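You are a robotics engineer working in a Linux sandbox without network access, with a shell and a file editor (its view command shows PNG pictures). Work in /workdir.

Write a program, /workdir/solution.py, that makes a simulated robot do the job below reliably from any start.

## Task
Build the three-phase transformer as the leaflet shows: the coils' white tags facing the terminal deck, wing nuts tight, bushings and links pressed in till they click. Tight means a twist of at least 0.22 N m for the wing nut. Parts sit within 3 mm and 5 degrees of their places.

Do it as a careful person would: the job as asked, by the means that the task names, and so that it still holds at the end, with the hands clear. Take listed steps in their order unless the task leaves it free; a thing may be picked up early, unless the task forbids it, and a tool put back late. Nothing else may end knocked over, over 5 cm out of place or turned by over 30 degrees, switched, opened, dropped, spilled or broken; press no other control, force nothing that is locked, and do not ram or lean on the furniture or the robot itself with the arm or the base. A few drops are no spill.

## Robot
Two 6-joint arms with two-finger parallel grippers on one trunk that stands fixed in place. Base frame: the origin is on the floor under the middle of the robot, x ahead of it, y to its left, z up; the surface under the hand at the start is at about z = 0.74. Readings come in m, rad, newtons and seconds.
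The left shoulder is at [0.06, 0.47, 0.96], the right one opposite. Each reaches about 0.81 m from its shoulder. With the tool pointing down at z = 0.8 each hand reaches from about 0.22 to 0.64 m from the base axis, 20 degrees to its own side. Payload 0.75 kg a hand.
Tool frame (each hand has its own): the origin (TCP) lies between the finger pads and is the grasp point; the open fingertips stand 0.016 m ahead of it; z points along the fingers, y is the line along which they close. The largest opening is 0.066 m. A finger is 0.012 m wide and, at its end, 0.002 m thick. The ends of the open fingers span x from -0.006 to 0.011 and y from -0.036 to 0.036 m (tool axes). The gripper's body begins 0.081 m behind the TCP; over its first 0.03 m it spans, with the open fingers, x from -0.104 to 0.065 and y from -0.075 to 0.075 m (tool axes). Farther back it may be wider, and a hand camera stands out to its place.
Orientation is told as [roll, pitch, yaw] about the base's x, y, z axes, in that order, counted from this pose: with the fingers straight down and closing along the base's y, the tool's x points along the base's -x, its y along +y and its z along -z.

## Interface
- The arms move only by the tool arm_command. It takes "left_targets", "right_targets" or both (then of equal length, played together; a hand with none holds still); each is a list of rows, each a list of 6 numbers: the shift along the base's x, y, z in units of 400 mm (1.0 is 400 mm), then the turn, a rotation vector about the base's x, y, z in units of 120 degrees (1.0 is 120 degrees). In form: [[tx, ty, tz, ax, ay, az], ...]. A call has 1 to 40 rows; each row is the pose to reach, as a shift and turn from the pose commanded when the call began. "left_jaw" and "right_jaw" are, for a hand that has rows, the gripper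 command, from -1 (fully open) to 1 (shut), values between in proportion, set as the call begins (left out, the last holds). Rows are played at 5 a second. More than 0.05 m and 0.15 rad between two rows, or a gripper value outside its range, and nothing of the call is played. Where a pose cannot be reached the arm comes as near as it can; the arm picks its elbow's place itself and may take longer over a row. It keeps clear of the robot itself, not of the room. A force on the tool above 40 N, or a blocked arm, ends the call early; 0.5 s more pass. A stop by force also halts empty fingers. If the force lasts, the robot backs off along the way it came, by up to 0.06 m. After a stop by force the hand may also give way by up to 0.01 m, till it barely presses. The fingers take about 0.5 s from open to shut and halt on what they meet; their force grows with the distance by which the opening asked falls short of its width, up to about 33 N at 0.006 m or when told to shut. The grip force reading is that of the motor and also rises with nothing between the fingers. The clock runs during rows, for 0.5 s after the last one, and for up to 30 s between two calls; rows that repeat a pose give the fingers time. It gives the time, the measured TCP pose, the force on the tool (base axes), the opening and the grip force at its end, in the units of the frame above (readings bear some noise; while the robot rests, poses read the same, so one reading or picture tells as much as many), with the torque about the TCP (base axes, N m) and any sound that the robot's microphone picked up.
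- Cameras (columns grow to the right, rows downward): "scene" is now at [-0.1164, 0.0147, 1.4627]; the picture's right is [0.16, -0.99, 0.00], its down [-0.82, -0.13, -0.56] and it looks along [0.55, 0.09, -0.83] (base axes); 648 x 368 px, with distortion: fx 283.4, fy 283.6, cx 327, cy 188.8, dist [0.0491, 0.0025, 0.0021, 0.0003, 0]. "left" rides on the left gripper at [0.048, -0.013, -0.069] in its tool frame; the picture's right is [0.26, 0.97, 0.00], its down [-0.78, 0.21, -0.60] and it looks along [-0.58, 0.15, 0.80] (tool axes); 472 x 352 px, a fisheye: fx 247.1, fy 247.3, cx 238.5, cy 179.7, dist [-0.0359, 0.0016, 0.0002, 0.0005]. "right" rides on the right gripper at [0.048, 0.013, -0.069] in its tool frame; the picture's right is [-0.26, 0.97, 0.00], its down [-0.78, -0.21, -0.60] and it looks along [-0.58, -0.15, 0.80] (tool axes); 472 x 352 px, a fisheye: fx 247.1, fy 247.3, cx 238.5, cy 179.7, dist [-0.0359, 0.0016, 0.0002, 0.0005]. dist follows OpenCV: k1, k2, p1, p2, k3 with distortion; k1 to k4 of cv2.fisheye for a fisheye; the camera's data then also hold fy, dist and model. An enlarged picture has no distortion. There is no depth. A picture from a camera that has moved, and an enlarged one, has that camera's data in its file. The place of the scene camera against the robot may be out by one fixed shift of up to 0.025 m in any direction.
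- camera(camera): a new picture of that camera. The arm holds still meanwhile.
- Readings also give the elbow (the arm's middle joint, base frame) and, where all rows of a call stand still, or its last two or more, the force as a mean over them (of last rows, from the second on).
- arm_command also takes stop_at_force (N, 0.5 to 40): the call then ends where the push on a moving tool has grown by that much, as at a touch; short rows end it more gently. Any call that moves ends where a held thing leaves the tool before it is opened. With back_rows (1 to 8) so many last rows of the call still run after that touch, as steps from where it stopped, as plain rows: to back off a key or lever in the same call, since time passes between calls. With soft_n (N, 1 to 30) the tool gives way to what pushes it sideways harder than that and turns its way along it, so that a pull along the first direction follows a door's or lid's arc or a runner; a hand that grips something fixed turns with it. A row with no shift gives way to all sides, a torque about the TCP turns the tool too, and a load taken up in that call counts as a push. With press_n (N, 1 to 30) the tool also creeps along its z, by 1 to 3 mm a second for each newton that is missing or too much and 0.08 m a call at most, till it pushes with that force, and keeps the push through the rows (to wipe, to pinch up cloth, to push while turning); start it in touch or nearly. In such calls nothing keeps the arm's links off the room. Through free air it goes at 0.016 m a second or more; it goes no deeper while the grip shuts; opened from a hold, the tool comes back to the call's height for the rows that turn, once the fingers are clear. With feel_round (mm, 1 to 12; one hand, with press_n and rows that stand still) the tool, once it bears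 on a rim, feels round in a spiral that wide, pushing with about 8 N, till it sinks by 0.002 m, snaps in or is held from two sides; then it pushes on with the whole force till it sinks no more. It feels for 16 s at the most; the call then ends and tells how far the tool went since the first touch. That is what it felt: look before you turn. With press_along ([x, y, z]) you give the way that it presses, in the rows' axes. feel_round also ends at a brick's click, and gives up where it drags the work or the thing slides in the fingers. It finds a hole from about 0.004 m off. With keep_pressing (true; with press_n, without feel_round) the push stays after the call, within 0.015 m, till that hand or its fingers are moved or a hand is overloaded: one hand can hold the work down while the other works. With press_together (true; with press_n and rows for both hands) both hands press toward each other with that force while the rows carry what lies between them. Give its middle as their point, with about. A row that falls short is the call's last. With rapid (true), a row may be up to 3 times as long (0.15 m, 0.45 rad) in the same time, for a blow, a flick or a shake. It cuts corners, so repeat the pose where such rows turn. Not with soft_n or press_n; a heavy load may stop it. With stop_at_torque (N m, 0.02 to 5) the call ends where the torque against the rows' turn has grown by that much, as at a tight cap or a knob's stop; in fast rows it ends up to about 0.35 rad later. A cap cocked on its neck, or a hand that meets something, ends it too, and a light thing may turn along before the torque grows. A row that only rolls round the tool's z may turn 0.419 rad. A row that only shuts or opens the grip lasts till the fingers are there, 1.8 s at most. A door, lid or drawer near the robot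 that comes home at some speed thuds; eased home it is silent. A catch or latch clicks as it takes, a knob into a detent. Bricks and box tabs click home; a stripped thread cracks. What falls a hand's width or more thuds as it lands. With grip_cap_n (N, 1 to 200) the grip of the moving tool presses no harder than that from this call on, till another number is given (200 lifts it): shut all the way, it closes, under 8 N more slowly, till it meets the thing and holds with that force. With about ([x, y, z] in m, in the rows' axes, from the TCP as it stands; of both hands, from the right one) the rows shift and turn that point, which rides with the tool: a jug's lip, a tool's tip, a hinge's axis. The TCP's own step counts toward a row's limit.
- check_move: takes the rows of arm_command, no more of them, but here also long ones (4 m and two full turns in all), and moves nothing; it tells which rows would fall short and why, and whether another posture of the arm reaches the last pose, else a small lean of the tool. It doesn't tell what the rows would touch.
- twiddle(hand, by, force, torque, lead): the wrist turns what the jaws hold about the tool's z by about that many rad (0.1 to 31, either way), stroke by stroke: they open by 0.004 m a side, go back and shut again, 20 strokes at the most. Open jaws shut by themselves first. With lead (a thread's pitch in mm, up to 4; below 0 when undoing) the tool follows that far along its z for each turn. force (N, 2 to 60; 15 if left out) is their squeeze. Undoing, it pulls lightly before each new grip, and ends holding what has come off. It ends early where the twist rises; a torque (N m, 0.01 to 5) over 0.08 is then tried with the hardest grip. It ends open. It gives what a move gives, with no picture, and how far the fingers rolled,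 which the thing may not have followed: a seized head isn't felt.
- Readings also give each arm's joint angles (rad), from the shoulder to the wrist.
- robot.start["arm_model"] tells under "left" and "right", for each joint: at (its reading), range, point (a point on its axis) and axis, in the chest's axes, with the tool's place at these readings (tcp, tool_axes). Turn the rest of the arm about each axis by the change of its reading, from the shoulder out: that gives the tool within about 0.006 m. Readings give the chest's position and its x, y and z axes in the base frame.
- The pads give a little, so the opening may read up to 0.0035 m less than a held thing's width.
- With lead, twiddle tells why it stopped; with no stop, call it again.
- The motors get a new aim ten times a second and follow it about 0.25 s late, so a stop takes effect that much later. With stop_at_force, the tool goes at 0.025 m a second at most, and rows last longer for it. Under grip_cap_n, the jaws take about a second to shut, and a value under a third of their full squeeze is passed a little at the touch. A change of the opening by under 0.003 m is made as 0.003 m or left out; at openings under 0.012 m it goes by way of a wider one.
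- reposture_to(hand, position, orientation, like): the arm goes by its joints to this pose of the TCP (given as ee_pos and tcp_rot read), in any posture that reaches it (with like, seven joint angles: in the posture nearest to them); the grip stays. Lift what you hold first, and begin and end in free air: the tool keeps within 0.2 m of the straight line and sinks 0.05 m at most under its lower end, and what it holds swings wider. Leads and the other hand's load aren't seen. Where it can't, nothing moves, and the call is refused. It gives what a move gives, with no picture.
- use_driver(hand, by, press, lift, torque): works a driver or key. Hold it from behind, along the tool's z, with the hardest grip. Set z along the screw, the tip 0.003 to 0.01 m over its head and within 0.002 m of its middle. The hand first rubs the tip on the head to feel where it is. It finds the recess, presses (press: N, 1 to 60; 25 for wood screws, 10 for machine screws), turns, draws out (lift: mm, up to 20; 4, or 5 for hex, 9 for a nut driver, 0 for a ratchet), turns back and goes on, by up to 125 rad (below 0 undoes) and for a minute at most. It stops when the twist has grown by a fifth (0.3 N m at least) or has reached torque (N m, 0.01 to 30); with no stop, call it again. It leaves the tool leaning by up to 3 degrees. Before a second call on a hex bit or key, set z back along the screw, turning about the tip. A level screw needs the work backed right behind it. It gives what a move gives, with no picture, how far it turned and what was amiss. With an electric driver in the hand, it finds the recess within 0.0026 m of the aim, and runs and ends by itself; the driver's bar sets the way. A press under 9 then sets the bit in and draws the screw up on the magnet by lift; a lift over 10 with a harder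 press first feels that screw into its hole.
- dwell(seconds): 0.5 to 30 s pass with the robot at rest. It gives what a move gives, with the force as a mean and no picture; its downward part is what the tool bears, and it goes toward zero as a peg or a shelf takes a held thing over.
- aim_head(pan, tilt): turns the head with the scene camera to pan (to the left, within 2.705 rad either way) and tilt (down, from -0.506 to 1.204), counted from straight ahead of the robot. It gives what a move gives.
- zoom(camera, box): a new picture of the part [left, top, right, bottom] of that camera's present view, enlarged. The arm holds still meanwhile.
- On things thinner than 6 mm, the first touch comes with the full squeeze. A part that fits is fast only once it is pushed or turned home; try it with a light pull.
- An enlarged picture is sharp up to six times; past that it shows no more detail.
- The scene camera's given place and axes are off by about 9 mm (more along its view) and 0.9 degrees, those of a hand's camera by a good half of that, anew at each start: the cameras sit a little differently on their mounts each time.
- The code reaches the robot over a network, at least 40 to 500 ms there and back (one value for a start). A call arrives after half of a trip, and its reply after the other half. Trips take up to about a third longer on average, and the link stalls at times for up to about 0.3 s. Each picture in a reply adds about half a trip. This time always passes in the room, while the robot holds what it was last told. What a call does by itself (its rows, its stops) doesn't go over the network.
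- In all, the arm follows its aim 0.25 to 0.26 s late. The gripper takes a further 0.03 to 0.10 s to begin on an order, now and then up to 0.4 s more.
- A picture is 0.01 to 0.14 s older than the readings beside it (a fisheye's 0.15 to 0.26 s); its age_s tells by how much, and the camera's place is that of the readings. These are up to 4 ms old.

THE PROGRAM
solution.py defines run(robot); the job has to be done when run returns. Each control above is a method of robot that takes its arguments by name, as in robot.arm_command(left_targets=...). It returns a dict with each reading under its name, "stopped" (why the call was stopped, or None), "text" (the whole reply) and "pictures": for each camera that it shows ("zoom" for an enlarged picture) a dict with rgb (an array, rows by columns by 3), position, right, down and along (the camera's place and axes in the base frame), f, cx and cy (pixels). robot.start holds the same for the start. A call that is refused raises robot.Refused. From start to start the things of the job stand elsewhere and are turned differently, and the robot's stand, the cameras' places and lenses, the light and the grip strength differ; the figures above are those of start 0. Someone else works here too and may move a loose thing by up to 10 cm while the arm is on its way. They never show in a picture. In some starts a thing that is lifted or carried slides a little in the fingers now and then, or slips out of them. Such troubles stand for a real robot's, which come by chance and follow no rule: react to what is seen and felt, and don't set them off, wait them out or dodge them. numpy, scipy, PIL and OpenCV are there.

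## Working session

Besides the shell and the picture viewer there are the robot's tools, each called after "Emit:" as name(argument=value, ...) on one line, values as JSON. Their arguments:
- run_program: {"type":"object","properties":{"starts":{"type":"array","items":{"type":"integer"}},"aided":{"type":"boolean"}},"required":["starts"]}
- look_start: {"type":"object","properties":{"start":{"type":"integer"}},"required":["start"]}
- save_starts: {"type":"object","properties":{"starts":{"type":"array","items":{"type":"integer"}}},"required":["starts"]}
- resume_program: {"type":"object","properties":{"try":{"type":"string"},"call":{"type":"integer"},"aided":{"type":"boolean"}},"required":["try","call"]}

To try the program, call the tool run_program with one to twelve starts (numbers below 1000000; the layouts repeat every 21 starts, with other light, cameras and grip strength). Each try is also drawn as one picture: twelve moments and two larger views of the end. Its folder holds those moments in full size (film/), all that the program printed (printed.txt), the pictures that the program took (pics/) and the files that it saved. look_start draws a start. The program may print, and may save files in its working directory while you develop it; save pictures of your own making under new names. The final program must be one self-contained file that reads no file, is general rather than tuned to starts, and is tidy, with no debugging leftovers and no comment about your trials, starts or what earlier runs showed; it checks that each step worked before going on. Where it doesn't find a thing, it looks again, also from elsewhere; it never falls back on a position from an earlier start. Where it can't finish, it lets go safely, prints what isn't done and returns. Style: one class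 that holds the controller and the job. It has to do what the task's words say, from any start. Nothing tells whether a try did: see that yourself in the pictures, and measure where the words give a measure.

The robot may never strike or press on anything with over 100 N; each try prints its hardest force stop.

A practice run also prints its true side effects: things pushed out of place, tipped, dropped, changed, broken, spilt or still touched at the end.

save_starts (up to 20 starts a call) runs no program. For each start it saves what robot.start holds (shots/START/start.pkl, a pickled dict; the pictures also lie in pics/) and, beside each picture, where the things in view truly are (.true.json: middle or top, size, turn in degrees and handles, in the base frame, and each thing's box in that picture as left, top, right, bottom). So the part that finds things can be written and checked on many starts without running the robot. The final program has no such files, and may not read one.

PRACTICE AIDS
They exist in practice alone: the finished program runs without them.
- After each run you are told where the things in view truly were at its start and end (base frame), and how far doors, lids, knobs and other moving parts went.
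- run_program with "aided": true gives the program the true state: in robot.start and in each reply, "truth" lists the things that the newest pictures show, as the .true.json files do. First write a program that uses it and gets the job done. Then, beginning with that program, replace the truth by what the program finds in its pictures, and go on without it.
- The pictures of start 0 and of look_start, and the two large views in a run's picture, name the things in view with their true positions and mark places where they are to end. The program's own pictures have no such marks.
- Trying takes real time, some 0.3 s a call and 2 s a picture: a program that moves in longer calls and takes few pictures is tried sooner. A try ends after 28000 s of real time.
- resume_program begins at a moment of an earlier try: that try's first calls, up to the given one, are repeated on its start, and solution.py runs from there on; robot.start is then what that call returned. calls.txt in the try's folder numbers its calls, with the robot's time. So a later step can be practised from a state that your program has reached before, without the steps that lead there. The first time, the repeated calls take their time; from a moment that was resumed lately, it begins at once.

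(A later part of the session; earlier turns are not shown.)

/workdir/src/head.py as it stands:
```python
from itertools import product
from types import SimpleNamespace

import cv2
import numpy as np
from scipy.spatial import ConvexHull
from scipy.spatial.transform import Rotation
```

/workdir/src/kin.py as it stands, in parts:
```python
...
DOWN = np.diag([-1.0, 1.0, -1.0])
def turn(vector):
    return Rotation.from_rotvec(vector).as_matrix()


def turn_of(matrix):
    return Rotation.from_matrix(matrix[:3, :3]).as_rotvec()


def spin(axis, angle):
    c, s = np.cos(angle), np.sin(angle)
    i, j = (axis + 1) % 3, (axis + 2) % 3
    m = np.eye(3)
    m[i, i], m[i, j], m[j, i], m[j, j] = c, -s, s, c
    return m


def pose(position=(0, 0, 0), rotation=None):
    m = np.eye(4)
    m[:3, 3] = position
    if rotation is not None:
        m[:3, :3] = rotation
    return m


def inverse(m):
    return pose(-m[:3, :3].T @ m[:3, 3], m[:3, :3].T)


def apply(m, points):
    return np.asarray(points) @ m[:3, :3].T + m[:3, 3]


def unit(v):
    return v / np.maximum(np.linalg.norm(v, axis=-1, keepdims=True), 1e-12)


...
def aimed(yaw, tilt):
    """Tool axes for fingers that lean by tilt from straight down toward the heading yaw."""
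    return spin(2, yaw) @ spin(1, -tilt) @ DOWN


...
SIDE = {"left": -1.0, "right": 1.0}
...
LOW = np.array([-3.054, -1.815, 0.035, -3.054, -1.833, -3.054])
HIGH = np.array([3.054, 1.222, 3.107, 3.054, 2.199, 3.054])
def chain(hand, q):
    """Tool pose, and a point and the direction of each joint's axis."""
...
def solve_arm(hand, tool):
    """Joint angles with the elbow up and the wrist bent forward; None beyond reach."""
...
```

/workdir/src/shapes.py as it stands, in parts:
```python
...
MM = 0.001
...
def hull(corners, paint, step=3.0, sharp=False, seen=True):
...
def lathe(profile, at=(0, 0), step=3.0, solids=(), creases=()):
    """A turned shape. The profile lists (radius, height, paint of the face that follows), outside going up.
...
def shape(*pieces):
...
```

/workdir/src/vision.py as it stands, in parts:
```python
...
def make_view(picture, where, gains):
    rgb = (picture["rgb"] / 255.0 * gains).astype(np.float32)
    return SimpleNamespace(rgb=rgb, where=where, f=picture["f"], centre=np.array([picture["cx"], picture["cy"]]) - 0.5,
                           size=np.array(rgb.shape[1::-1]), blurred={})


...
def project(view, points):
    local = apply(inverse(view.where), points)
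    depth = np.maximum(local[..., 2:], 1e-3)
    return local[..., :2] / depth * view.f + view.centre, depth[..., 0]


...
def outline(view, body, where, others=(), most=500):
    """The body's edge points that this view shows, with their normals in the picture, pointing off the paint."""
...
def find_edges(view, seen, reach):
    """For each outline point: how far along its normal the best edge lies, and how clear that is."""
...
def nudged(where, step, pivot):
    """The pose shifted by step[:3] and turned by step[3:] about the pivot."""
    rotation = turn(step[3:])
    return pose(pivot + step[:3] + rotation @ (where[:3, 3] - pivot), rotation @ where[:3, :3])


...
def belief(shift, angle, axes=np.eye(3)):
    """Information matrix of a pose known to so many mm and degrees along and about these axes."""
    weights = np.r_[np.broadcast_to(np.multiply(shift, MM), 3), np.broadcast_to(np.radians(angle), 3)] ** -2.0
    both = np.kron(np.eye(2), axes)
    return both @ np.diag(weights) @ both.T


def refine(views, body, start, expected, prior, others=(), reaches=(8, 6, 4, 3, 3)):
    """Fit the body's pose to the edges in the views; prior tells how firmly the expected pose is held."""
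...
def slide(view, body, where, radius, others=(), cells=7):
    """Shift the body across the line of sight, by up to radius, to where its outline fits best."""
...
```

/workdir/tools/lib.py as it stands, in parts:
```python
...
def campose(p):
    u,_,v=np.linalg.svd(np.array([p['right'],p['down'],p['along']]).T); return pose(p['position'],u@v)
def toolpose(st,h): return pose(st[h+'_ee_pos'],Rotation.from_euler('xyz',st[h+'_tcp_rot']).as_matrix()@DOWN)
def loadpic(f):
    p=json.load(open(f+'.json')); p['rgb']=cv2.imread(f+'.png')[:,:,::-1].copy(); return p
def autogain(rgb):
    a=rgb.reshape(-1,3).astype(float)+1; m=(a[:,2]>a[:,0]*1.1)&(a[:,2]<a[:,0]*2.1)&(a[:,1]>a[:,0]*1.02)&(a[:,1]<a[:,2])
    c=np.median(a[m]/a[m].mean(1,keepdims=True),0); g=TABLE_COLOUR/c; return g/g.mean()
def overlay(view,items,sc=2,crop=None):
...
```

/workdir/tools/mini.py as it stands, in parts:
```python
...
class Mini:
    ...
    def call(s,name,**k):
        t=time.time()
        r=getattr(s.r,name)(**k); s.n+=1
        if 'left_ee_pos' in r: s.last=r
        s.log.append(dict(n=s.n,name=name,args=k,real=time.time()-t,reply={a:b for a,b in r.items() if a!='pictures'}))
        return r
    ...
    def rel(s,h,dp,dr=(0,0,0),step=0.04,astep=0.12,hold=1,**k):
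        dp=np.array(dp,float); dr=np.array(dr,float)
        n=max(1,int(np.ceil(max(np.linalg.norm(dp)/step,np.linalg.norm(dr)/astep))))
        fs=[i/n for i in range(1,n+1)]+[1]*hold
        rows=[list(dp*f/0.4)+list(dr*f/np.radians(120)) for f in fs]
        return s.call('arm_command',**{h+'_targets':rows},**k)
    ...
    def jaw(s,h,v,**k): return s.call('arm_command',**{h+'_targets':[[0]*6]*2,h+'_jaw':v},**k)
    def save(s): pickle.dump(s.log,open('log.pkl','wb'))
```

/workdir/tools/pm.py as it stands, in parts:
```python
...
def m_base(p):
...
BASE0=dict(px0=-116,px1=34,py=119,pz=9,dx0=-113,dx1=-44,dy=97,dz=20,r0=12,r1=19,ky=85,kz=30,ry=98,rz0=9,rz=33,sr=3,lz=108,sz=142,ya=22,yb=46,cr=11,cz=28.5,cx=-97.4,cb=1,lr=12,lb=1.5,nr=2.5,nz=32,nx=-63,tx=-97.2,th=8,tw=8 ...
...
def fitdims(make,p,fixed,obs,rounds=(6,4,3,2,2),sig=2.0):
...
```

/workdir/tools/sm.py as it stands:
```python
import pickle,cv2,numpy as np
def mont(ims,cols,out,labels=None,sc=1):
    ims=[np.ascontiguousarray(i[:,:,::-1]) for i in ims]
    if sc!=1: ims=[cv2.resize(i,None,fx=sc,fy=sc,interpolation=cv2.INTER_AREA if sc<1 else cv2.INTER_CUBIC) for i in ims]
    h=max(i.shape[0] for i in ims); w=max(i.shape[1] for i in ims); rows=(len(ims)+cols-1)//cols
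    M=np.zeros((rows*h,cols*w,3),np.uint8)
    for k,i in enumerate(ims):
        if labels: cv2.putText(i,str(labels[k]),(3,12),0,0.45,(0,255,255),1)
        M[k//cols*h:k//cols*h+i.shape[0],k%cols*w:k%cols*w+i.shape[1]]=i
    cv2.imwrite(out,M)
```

View /workdir/v/a.png

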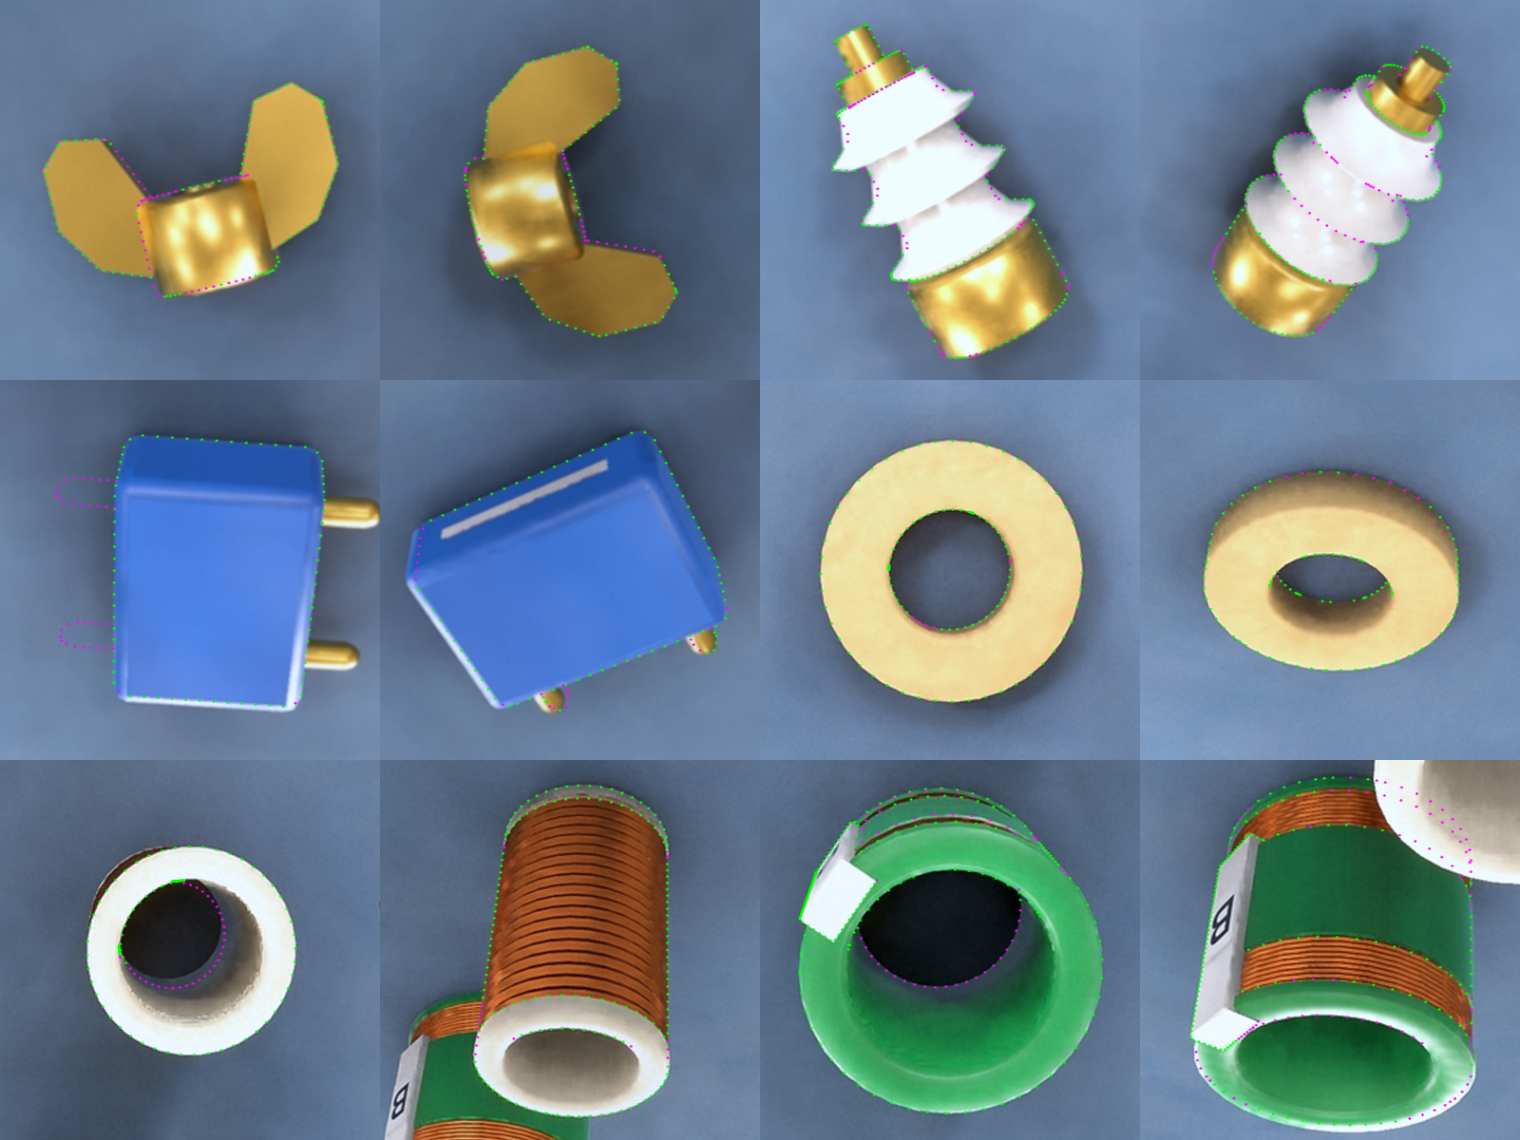

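```bash
cd /workdir; cat > tools/fit2.py <<'E'
from pm import *
G=np.array([0.94,0.994,1.066]); P='runs/004_start0/pics/'
p=dict(BASE0); b=m_base(p); obs=[]
W=pose((0.5755,-0.067,0.74),spin(2,0.016))
for f,dw in [('006',[-2.6,-.2,2.5,4.6,8.4,-5]),('020',[-1.3,-.4,2.9,4,4.2,-2.6]),('024',[-1.1,.4,3.7,9.9,9.9,-1.1]),('029',[-1.8,-.2,2.3,0,1.2,-4.2]),('015',[-2.7,.1,1.7,14.3,4.6,-3.1]),('010',[-2.6,-.2,2.5,4.6,8.4,-5]),('s',[0]*6)]:
    pic=loadpic(P+f+'_zoom' if f!='s' else 'runs/003_start0/pics/008_zoom'); C=campose(pic); C=pose(C[:3,3]+np.array(dw[3:])*MM,turn(np.radians(dw[:3]))@C[:3,:3])
    v=make_view(pic,C,G if f!='s' else autogain(pic['rgb'])); w,_=slide(v,b,W,0.012); r=refine([v],b,w,w,belief(20,5),(),(10,8,6,4,3)); print(f,r.score)
    obs.append(dict(view=v,where=r.where,prior=belief(20,5)))
p=fitdims(m_base,p,['dz','kz','ky','rz0'],obs,(6,5,4,3,3,2,2))
for o in obs[-1:]: print(o['where'])
ims=[overlay(o['view'],[(m_base(p),o['where'])],1.6) for o in (obs[0],obs[2],obs[4])]
ims.append(overlay(obs[-1]['view'],[(m_base(p),obs[-1]['where'])],2)[:,250:1005])
mont(ims,2,'v/a.png'); pickle.dump(p,open('tools/base.pkl','wb'))
E
python3 tools/fit2.py
```

```text
006 0.6128282605698158
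020 0.6103855809687163
024 0.6502638295214201
029 0.5436603429974781
015 0.6244779536798684
010 0.5969257604457348
s 0.6650387883705235
px0=-118.94 px1=34.67(?0.3) py=119.40 pz=10.42 dx0=-115.13 dx1=-44.51 dy=97.52 r0=12.70 r1=21.36 ry=97.72 rz=31.82 sr=3.23 lz=109.82 sz=139.81 ya=21.90 yb=46.10 cr=11.17 cz=30.09(?0.4) cx=-98.53 cb=2.38(?0.5) lr=12.80 lb=1.50 nr=2.66 nz=32.57 nx=-64.03 tx=-98.19 th=7.06 tw=8.07 | scores [0.75 0.72 0.75 0.72 0.72 0.76 0.81]
[[ 1.    -0.008 -0.014  0.578]
 [ 0.008  1.     0.003 -0.069]
 [ 0.014 -0.003  1.     0.741]
 [ 0.     0.     0.     1.   ]]
```

View /workdir/v/a.png

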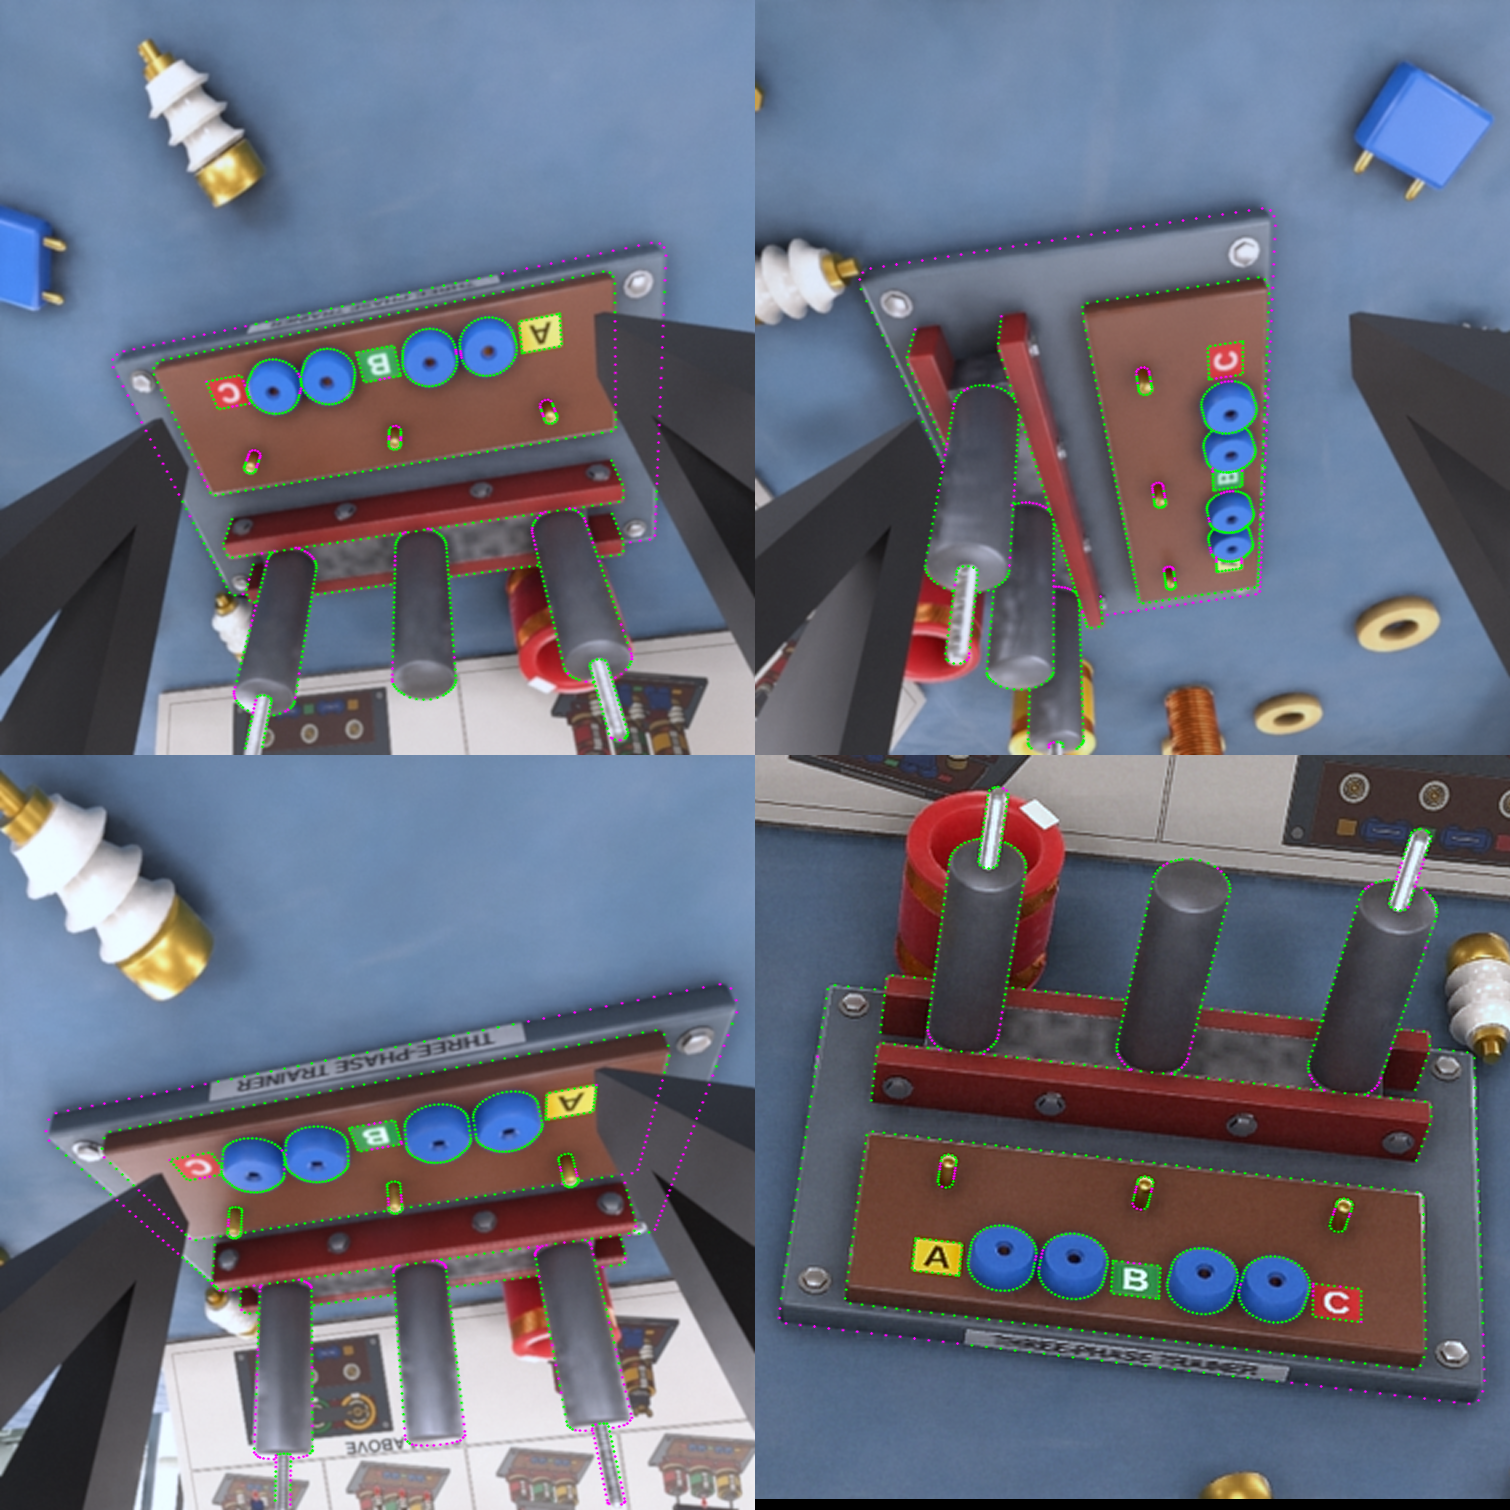

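```bash
cd /workdir; cat > tools/fit3.py <<'E'
from pm import *
S=pickle.load(open('runs/005_start0/shots.pkl','rb')); G=np.array([0.94,0.994,1.066])
def m_fing(p,w):
    g=SimpleNamespace(**p)
    return shape(*[hull([(x,s*(w/2+y),z) for x,y,z in [(g.xa0,0,16),(g.xb0,0,16),(g.xa0,g.t0,16),(g.xb0,g.t0,16),(g.xa1,0,-30),(g.xb1,0,-30),(g.xa1,g.t1,-30),(g.xb1,g.t1,-30)]],'dark',step=1.5) for s in(-1,1)])
V={}
for h,ix in(('right',[10,14,18,22,26]),('left',[8,12,16,20,24])):
    V[h]=[(make_view(S[i]['pic'],inverse(toolpose(S[i]['state'],h))@campose(S[i]['pic']),G),S[i]['state'][h+'_width']*1000) for i in ix]
    print(h,V[h][0][0].where[:3,3],V[h][3][0].where[:3,3])
p=dict(xa0=-6,xb0=6,t0=1,xa1=-6,xb1=19,t1=17)
# hand-picked tip corners (right hand, openings 66 and 33): near corner and far corner
pts=[(0,-1,'b',(98,197)),(0,-1,'a',(115,228)),(0,1,'b',(375,131)),(0,1,'a',(375,168)),(2,-1,'b',(162,182)),(2,-1,'a',(176,215)),(2,1,'b',(303,148))]
def res(x):
    W=nudged(np.eye(4),x[:6],np.zeros(3)); r=[]
    for k,s,c,u in pts:
        v,w=V['right'][k]; r+=list(project(v,apply(W,np.array([x[6] if c=='b' else -6,s*w/2,16])*MM))[0]-u)
    return np.r_[r,x[3:6]/0.005]
s=least_squares(res,np.r_[np.zeros(6),6]); print(s.x[:3]*1000,np.degrees(s.x[3:6]),s.x[6],s.fun.round(1))
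W=nudged(np.eye(4),s.x[:6],np.zeros(3)); p['xb0']=s.x[6]
mont([overlay(V['right'][k][0],[(m_fing(p,V['right'][k][1]),W)],1.3) for k in(0,2)],2,'v/a.png')
E
python3 tools/fit3.py
```

```text
right [ 0.048  0.012 -0.069] [ 0.049  0.012 -0.069]
left [ 0.048 -0.013 -0.07 ] [ 0.048 -0.013 -0.07 ]
[ 3.79  -0.049 -0.45 ] [0.259 0.024 0.122] 3.5801396821822578 [ 0.7 -0.4  0.5 -0.4  0.1 -0.8  2.4  0.3 -0.1  0.2 -0.4 -0.2 -3.   1.3  0.9  0.1  0.4]
```

View /workdir/v/a.png

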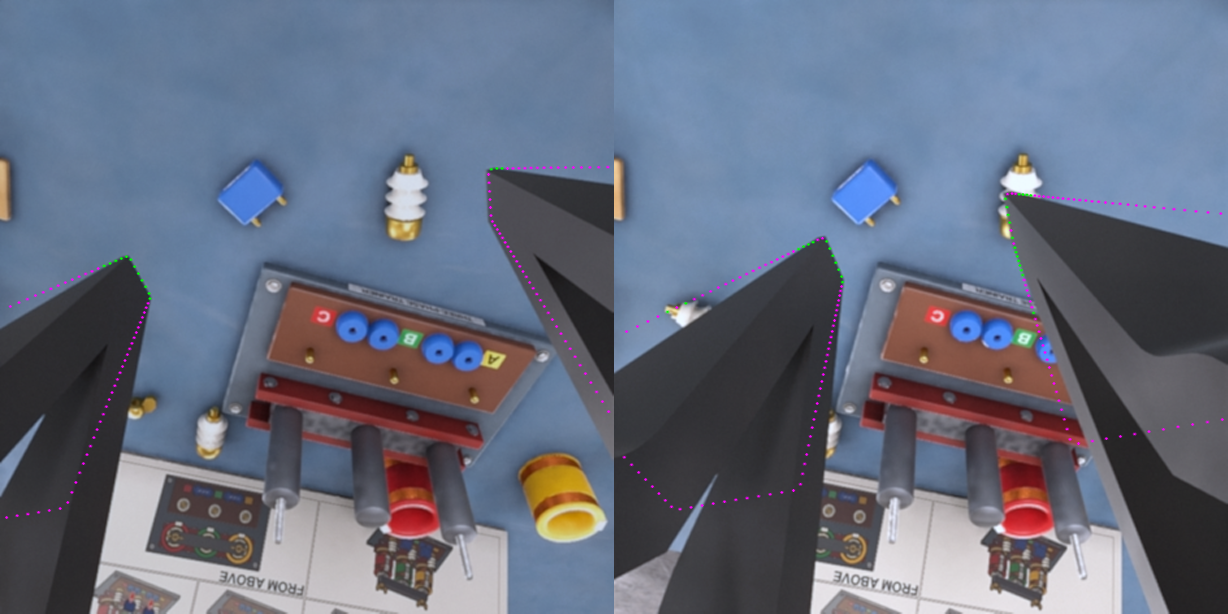

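```bash
cd /workdir; cat > tools/fit4.py <<'E'
from pm import *
S=pickle.load(open('runs/005_start0/shots.pkl','rb')); G=np.array([0.94,0.994,1.066])
def corners(p,w,s):
    g=SimpleNamespace(**p)
    return np.array([(x,s*(w/2+y),z) for x,y,z in [(g.xa0,g.y0,16),(g.xb0,g.y0,16),(g.xa0,g.t0,16),(g.xb0,g.t0,16),(g.xa1,g.y1,-20),(g.xb1,g.y1,-20),(g.xa1,g.t1,-20),(g.xo1,g.t1,-20)]])
V={}
for h,ix in(('right',[10,14,18,22,26]),('left',[8,12,16,20,24])):
    V[h]=[(make_view(S[i]['pic'],inverse(toolpose(S[i]['state'],h))@campose(S[i]['pic']),G),S[i]['state'][h+'_width']*1000) for i in ix]
p=dict(xa0=-6,xb0=3.6,t0=1,y0=0,xa1=-6,xb1=14,xo1=14,t1=14,y1=0); names=[k for k in p if k not in('xa0',)]
def line_res(v,W,c,i,j,us):
    a,b=project(v,apply(W,c[[i,j]]*MM))[0]; d=unit(b-a); return (np.array(us)-a)@[d[1],-d[0]]
obs=[('right',0,-1,0,4,[(150,297),(87,613)]),('right',0,-1,3,7,[(128,257),(0,337)]),('right',0,1,0,4,[(490,220),(613,443)]),('right',0,1,3,7,[(488,170),(613,183)]),('right',0,1,1,5,[(490,172),(613,282)]),
('right',2,-1,0,4,[(229,280),(192,613)]),('right',2,-1,3,7,[(210,237),(0,363)]),('right',2,1,0,4,[(557,613)]),('right',2,1,3,7,[(394,192),(613,246)]),('right',2,1,1,5,[(396,195),(528,348)]),
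('right',0,-1,0,1,[(150,297),(130,259)]),('right',0,1,0,1,[(488,172),(490,220)]),('right',2,-1,0,1,[(229,280),(212,238)])]
obs=[o[:5]+((np.array(o[5])+.5)/1.3-.5,) for o in obs]
def unpack(x): return {**p,**dict(zip(names,x[12:]))},{'right':nudged(np.eye(4),x[:6],np.zeros(3)),'left':nudged(np.eye(4),x[6:12],np.zeros(3))}
def res(x):
    q,W=unpack(x); r=[line_res(V[h][k][0],W[h],corners(q,V[h][k][1],s),i,j,us) for h,k,s,i,j,us in obs]
    return np.concatenate(r+[x[:3]/0.005,x[3:6]/0.006,x[6:9]/0.005,x[9:12]/0.006,(x[12:]-[p[k] for k in names])/8])
x=np.r_[.0038,0,0,np.zeros(9),[p[k] for k in names]]
def show(s):
    x=s.x; q,W=unpack(x); print({k:round(float(v),2) for k,v in q.items()},x[:3]*1e3,np.degrees(x[3:6]),x[6:9]*1e3,np.degrees(x[9:12]),'rms',np.median(np.abs(s.fun))); return q,W
s=least_squares(res,x,x_scale='jac'); q,W=show(s); x=s.x
def body(q,w): return shape(*[hull(corners(q,w,s),'dark',step=1.5) for s in(-1,1)])
vs=V['left'][0]; w,_=slide(vs[0],body(q,vs[1]),np.eye(4),0.008); x[6:9]=w[:3,3]
for reach in(12,8,5,3,2,2):
    q,W=unpack(x); obs=[]
    for h in V:
        for k,(v,w) in enumerate(V[h][:4]):
            b=body(q,w); o=outline(v,b,W[h],most=3000); m,st=find_edges(v,o,reach); U=o.pixels+o.normals*m[:,None]
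            for sg in(-1,1):
                c=corners(q,w,sg)
                for i,j in[(0,4),(3,7),(0,1),(1,5),(2,3),(1,3)]:
                    d=unit(c[j]-c[i]); e=o.points*1000-c[i]; sel=(np.linalg.norm(e-np.outer(e@d,d),axis=1)<0.01)&(st>0.2)
                    if sel.any(): obs.append((h,k,sg,i,j,U[sel]))
    s=least_squares(res,x,x_scale='jac',loss='soft_l1',f_scale=reach/5); x=s.x
q,W=show(s)
mont([overlay(V[h][k][0],[(body(q,V[h][k][1]),W[h])],1.) for h in V for k in(0,2,3)],3,'v/a.png')
E
python3 tools/fit4.py
```

```text
{'xa0': -6.0, 'xb0': 3.5, 't0': 3.9, 'y0': 1.6, 'xa1': -22.63, 'xb1': 4.58, 'xo1': 11.48, 't1': 18.98, 'y1': 7.05} [ 0.775 -0.308  4.062] [ 0.408 -0.194  0.922] [ 0.  0. -0.] [ 0.  0. -0.] rms 0.9723143732658709
{'xa0': -6.0, 'xb0': 4.03, 't0': 1.67, 'y0': -0.03, 'xa1': -18.69, 'xb1': 14.0, 'xo1': 10.92, 't1': 18.03, 'y1': 3.44} [ 3.069 -0.254  0.255] [0.375 0.159 0.378] [ 2.786 -5.508  5.416] [ 0.017 -0.371 -0.521] rms 0.16381813884408106
```

View /workdir/v/a.png

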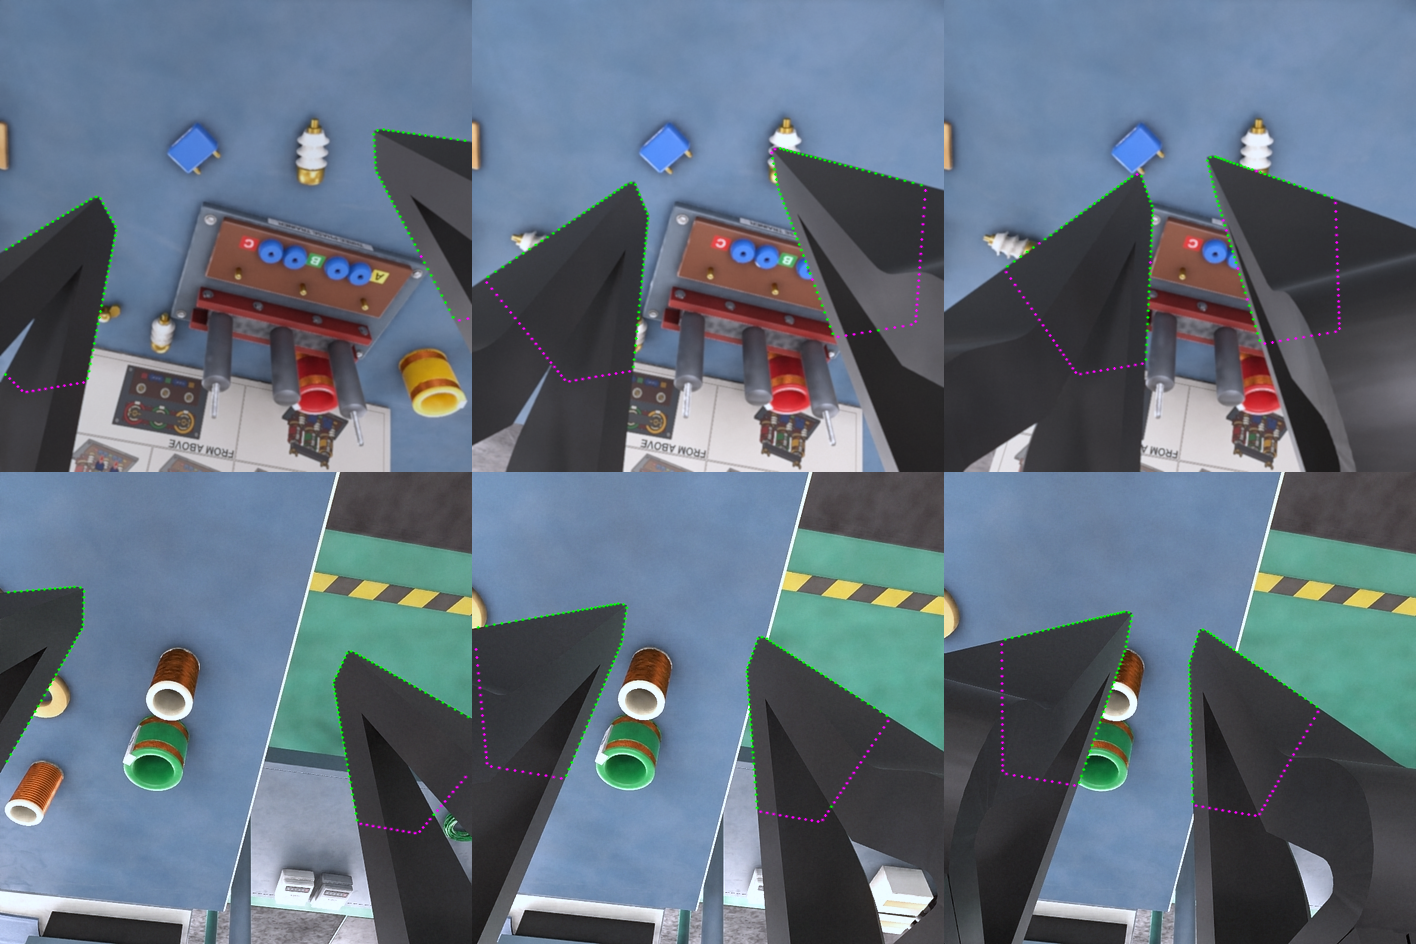

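```bash
cd /workdir; cat > src/models.py <<'E'
# ---------------------------------------------------------------- the kit and the gripper

TABLE = 0.74
PITCH = 68.0
LIMB_FOOT, LIMB_TOP, STUD_TOP = 31.8, 109.0, 139.5
DECK, PIN_X, PIN_TOP, SOCKET_X, SOCKET_TOP = 20.0, -64.0, 32.5, -98.5, 29.5


def base_shape():
    pieces = [box((-119, 35), (-119, 119), (0, 10.4), "grey", seen=False),
              box((-115.1, -44.5), (-97.5, 97.5), (10.4, DECK), "brown", step=4),
              box((-12.7, 12.7), (-82, 82), (10, LIMB_FOOT - 1), "grey", seen=False)]
    for s in (-1, 1):
        pieces += [box(sorted((s * 12.7, s * 21.3)), (-97.7, 97.7), (10.4, LIMB_FOOT), "maroon", step=4),
                   rod(3.1, (LIMB_TOP, STUD_TOP), "steel", (0, s * PITCH), 0.8, 2)]
        pieces += [rod(11.15, (DECK, SOCKET_TOP), "blue", (SOCKET_X, s * y), 1.5, 2.5) for y in (22, 46)]
    for y, paint in ((PITCH, "yellow"), (0, "green"), (-PITCH, "red")):
        pieces += [rod(12.7, (LIMB_FOOT - 1, LIMB_TOP), "grey", (0, y), 1.5),
                   rod(2.6, (DECK, PIN_TOP), "brass", (PIN_X, y), 1.2, 2),
                   box((-105.3, -91.2), (y - 8, y + 8), (DECK, DECK + 0.3), paint, step=2.5)]
    return shape(*pieces)


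def tube(bore, radius, height, paint, lead, bands=()):
    wall = [(radius - 0.7, 0), (radius, 0.7), (radius, height - 0.7), (radius - 0.7, height)]
    stripes = [(radius, z, p) for low, high in bands for z, p in ((low, "copper"), (high, paint))]
    mouth = [(bore, lead), (bore + lead, 0)]
    before, after = mouth + wall[:2], wall[2:] + [(bore + lead, height), (bore, height - lead)] + mouth
    return lathe([(r, z, paint) for r, z in before] + stripes + [(r, z, paint) for r, z in after],
                 solids=[(bore, wall)], step=2.5)


def outer_coil(paint):
    return shape(tube(20.5, 29, 56, paint, 2, [(4, 13.8), (42.2, 52)]),
                 box((22.4, 30.1), (-7.1, 7.1), (11.8, 56.4), "white", step=1.2))


def nut_shape():
    boss = [(7.2, 0), (8, 0.8), (8, 11.4), (7.2, 12.2)]
    wing = [(5, 1.6), (14, 5), (18, 11), (18, 19), (15, 22), (10, 21), (5, 9.9)]
    return shape(lathe([(r, z, "brass") for r, z in [(0, 0)] + boss + [(0, 12.2)]], solids=[(0, boss)], step=1.2),
                 *[hull([(s * x, y, z) for x, z in wing for y in (-2, 2)], "brass", step=1.2) for s in (-1, 1)])


def bushing_shape():
    foot = [(10.7, 0), (11.7, 1), (11.7, 13), (10.7, 14)]
    sheds = [[(8, z - 2), (12.8, z - 0.3), (12.8, z + 0.3), (8, z + 3)] for z in (16, 25.7, 35.6)]
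    profile = [(r, z, "brass") for r, z in [(0, 0)] + foot[:3]]
    profile += [(r, z, "white") for r, z in foot[3:] + sum(sheds, [])[1:] + [(8, 42.8)]]
    profile += [(r, z, "brass") for r, z in [(5.9, 42.8), (5.9, 46.9), (2.9, 46.9), (2.9, 53), (0, 53)]]
    stretches = [foot, [(8, 14), (8, 42.8)], [(5.9, 42.8), (5.9, 46.9)], [(2.9, 46.9), (2.9, 53)]] + sheds
    return shape(lathe(profile, solids=[(0, s) for s in stretches], step=1.5))


def link_shape():
    pin = [(1.1, -8.0), (1.9, -6.4), (1.9, 0)]
    return shape(box((-18, 18), (-7.1, 7.1), (0, 26.2), "blue", 1.0, step=2),
                 *[lathe([(r, z, "brass") for r, z in [(0, -8.3)] + pin], (x, 0), 0.8, [(0, pin)]) for x in (-12, 12)])


def yoke_shape():
    return shape(box((-81, 81), (-12, 12), (0, 21), "grey", sharp=True),
                 *[box((x - 6.5, x + 6.5), (-6.5, 6.5), (20.9, 21.1), "white", step=2) for x in (-PITCH, PITCH)])


def finger_pieces(opening):
    tip = [(-2.5, 0, 16), (7.5, 0, 16), (-2.5, 1.67, 16), (7.5, 1.67, 16)]
    waist = [(-15.2, 3.44, -20), (17.5, 3.44, -20), (-15.2, 18, -20), (14.4, 18, -20)]
    root = [(x, y, z) for x, z in ((-26, -50), (24, -40), (-26, -81), (22, -81)) for y in (7, 31)]
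    pieces = []
    for s in (-1, 1):
        end, rest = (np.array(c) * [1, s, 1] + [0, s * opening / MM / 2, 0] for c in (tip + waist, waist + root))
        pieces += [hull(end, "dark", step=1.5), hull(rest, "dark", seen=False)]
        pieces[-2].edges = pieces[-2].edges[pieces[-2].edges[:, 2] > -0.019]
    return pieces


def palm_pieces(hand):
    side = SIDE[hand]
    blocks = [((-20, 26), (-75, 75), (-111, -81)), ((-22, 26), (-18, 18), (-150, -111)),
              ((-104, -58), (-22, 22), (-128, -84)), ((-60, -20), (-14, 14), (-140, -108)),
              ((26, 50), (side * 8 - 7, side * 8 + 7), (-98, -80)), ((45, 65), (side * 15 - 9, side * 15 + 9), (-90, -70)),
              ((-24, 24), (-30, 30), (-220, -150))]
    return [box(*b, "dark", seen=False) for b in blocks]


def gripper_shape(hand, opening):
    return shape(*finger_pieces(opening), *palm_pieces(hand))


BASE = base_shape()
SHAPES = {"ring": shape(tube(13.55, 28, 11, "tan", 0.9)),
          "inner": shape(tube(13.4, 19.5, 64, "white", 2.3, [(4.5, 59.5)])),
          "yellow": outer_coil("yellow"), "green": outer_coil("green"), "red": outer_coil("red"),
          "yoke": yoke_shape(), "nut": nut_shape(), "bushing": bushing_shape(), "link": link_shape()}
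E
cat > tools/fit5.py <<'E'
from lib import *
S=pickle.load(open('runs/005_start0/shots.pkl','rb'))
ims=[]
for i in (0,2,4,5):
    s=S[i]; v=make_view(s['pic'],campose(s['pic']),np.ones(3)); T=toolpose(s['state'],'right'); w=s['state']['right_width']
    g=shape(*finger_pieces(w),box((-20,26),(-40,40),(-111,-81),'dark',seen=False),box((-14,14),(-75,75),(-111,-81),'dark',seen=False))
    T0,_=slide(v,g,T,0.02); T=refine([v],g,T0,T0,belief(6,2),(),(10,8,6,4,3)).where
    im=cv2.resize(s['pic']['rgb'],None,fx=1.15,fy=1.15)
    for so in gripper_shape('right',w).solids:
        u=(project(v,apply(T,so))[0]*1.15).astype(np.int32); cv2.polylines(im,[cv2.convexHull(u)],True,(0,255,0),1)
    ims.append(im)
mont(ims,2,'v/a.png')
for s in range(10):
    p=pickle.load(open(f'shots/{s}/start.pkl','rb'))['pictures']['scene']; p=dict(p)
    K=np.array([[p['f'],0,p['cx']],[0,p['fy'],p['cy']],[0,0,1]]); K2=K.copy(); K2[:2]*=2; K2[1,1]=K2[0,0]
    p.update(rgb=cv2.remap(p['rgb'],*cv2.initUndistortRectifyMap(K,p['dist'],None,K2,(1296,736),cv2.CV_32FC1),cv2.INTER_CUBIC),f=K2[0,0],cx=K2[0,2],cy=K2[1,2])
    v=make_view(p,campose(p),autogain(p['rgb'][250:450,450:850])); c=[]
    for x,y,a in product((0.5,0.56,0.62),np.arange(-0.2,0.21,0.07),(-.25,0,.25)):
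        w,sc=slide(v,BASE,pose((x,y,.74),spin(2,a)),0.04); c.append((sc,w))
    c.sort(key=lambda t:-t[0]); rs=[]
    for sc,w in c[:6]:
        e=v.where[:3,3]; w[:3,3]=e+(w[:3,3]-e)*(0.74-e[2])/(w[2,3]-e[2]); rs.append(refine([v],BASE,w,w,belief((30,30,1),(.5,.5,15)),(),(6,5,4,3,3)))
    r=max(rs,key=lambda r:r.score); print(s,r.where[:3,3],np.degrees(turn_of(r.where))[2].round(1),round(r.score,2))
E
python3 tools/fit5.py
```

```text
0 [ 0.578 -0.068  0.74 ] 0.3 0.69
1 [ 0.582 -0.191  0.74 ] 0.1 0.61
2 [0.564 0.123 0.739] -0.1 0.48
3 [ 0.616 -0.101  0.74 ] -1.4 0.45
4 [ 0.652 -0.03   0.74 ] -0.6 0.58
5 [ 0.56  -0.047  0.74 ] -0.9 0.53
6 [0.574 0.039 0.74 ] -0.4 0.71
7 [ 0.576 -0.067  0.741] 0.9 0.61
8 [0.593 0.009 0.74 ] 0.5 0.65
9 [0.568 0.022 0.74 ] 1.3 0.67
```

View /workdir/v/a.png

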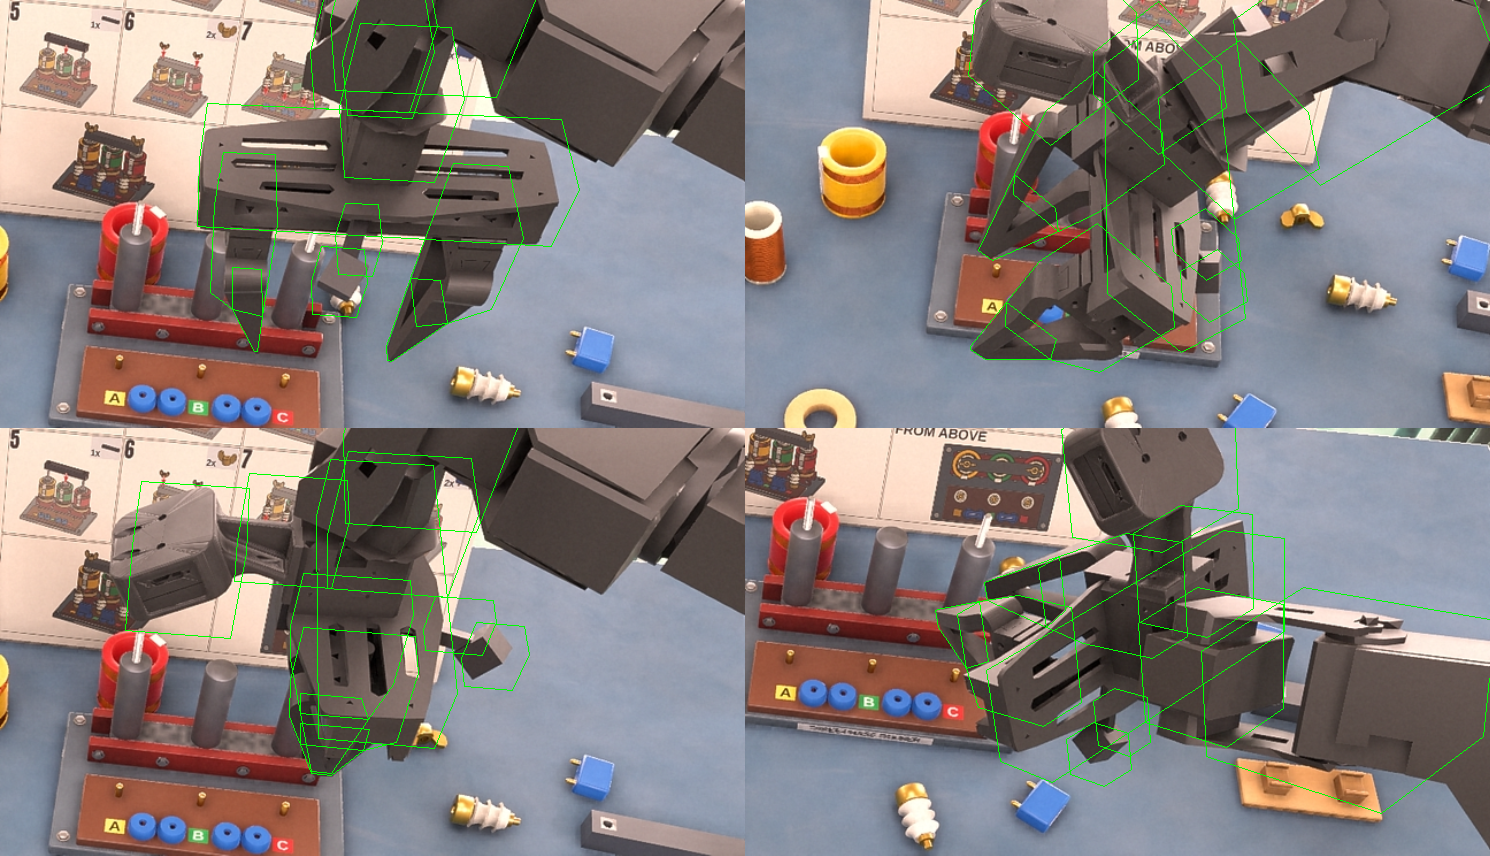

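```bash
cd /workdir
cat src/head.py src/kin.py src/shapes.py src/vision.py src/models.py tools/mini.py > solution.py; cat >> solution.py <<'E'
def run(robot):
    m=Mini(robot); shots=[]; rng=np.random.default_rng(1)
    def shot(tag,cam,box=None):
        r=m.call('camera',camera=cam) if box is None else m.call('zoom',camera=cam,box=[float(b) for b in box])
        shots.append(dict(tag=tag,cam=cam,pic=r['pictures'][cam if box is None else 'zoom'],state={k:v for k,v in m.last.items() if k not in('pictures','text')}))
    def T(h): return pose(*m.pose(h))
    def jgo(h,goal):
        T0=T(h); q0=solve_arm(h,T0); q1=solve_arm(h,goal)
        for n in range(1,60):
            P=[chain(h,q0+(q1-q0)*i/n)[0] for i in range(n+1)]
            if all(np.linalg.norm(a[:3,3]-b[:3,3])<0.04 and np.linalg.norm(turn_of(a@inverse(b)))<0.12 for a,b in zip(P,P[1:])): break
        P=P[1:]+[P[-1]]
        rows=[list((a[:3,3]-T0[:3,3])/0.4)+list(turn_of(a[:3,:3]@T0[:3,:3].T)/np.radians(120)) for a in P]
        m.call('arm_command',**{h+'_targets':rows})
    B=np.array([0.53,-0.068,0.78]) if abs(robot.start['left_ee_pos'][0]-0.2764)<0.002 else np.array([0.53,0.039,0.78])
    park={h:pose((0.3,-SIDE[h]*0.45,1.08),aimed(0,0)) for h in SIDE}
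    for h in SIDE: jgo(h,park[h])
    m.call('aim_head',pan=0,tilt=0.9); shot('scene','scene'); shot('scenez','scene',[250,100,400,200])
    for h in SIDE:
        s=SIDE[h]; g=gripper_shape(h,0.066).corners
        for j in(0,-1): m.jaw(h,j); shot('fing',h,[118,70,358,290])
        goals=[]
        while len(goals)<36:
            R=spin(2,s*rng.uniform(-0.5,1.7))@spin(1,-rng.uniform(-0.3,1.2))@spin(0,rng.uniform(-.5,.5))@DOWN
            p=B+rng.normal(0,0.025,3)+[0,0,0.03]-R@(np.array([-0.58,-0.15*s,0.80])*rng.uniform(0.17,0.3))-R@np.array([0.048,0.013*s,-0.069])
            G=pose(p,R); q=solve_arm(h,G); c=apply(G,g)
            if q is None or q[2]<0.5 or (q<LOW+.1).any() or (q>HIGH-.1).any() or q[4]<0.35 or abs(q[3])>1.7 or c[:,0].max()>0.64: continue
            if (c[:,2]<np.where(c[:,0]>0.5,0.92,0.84)).any(): continue
            goals.append(G)
        for G in goals:
            jgo(h,G); shot('base',h,[68,30,408,330])
        G=pose((0.42,B[1]-s*0.1,0.9),aimed(s*0.6,0.7)); jgo(h,G); shot('fine',h,[68,30,408,330])
        for ax in range(3):
            for d in(1,1,1,2,-1,-1,-1,-2,-2,2):
                m.rel(h,np.eye(3)[ax]*d*MM); shot('fine',h,[68,30,408,330])
        jgo(h,park[h])
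    pickle.dump(shots,open('shots.pkl','wb')); m.save()
    print([l['reply']['stopped'] for l in m.log if l['reply']['stopped']])
E
```

```text
(no output)
```

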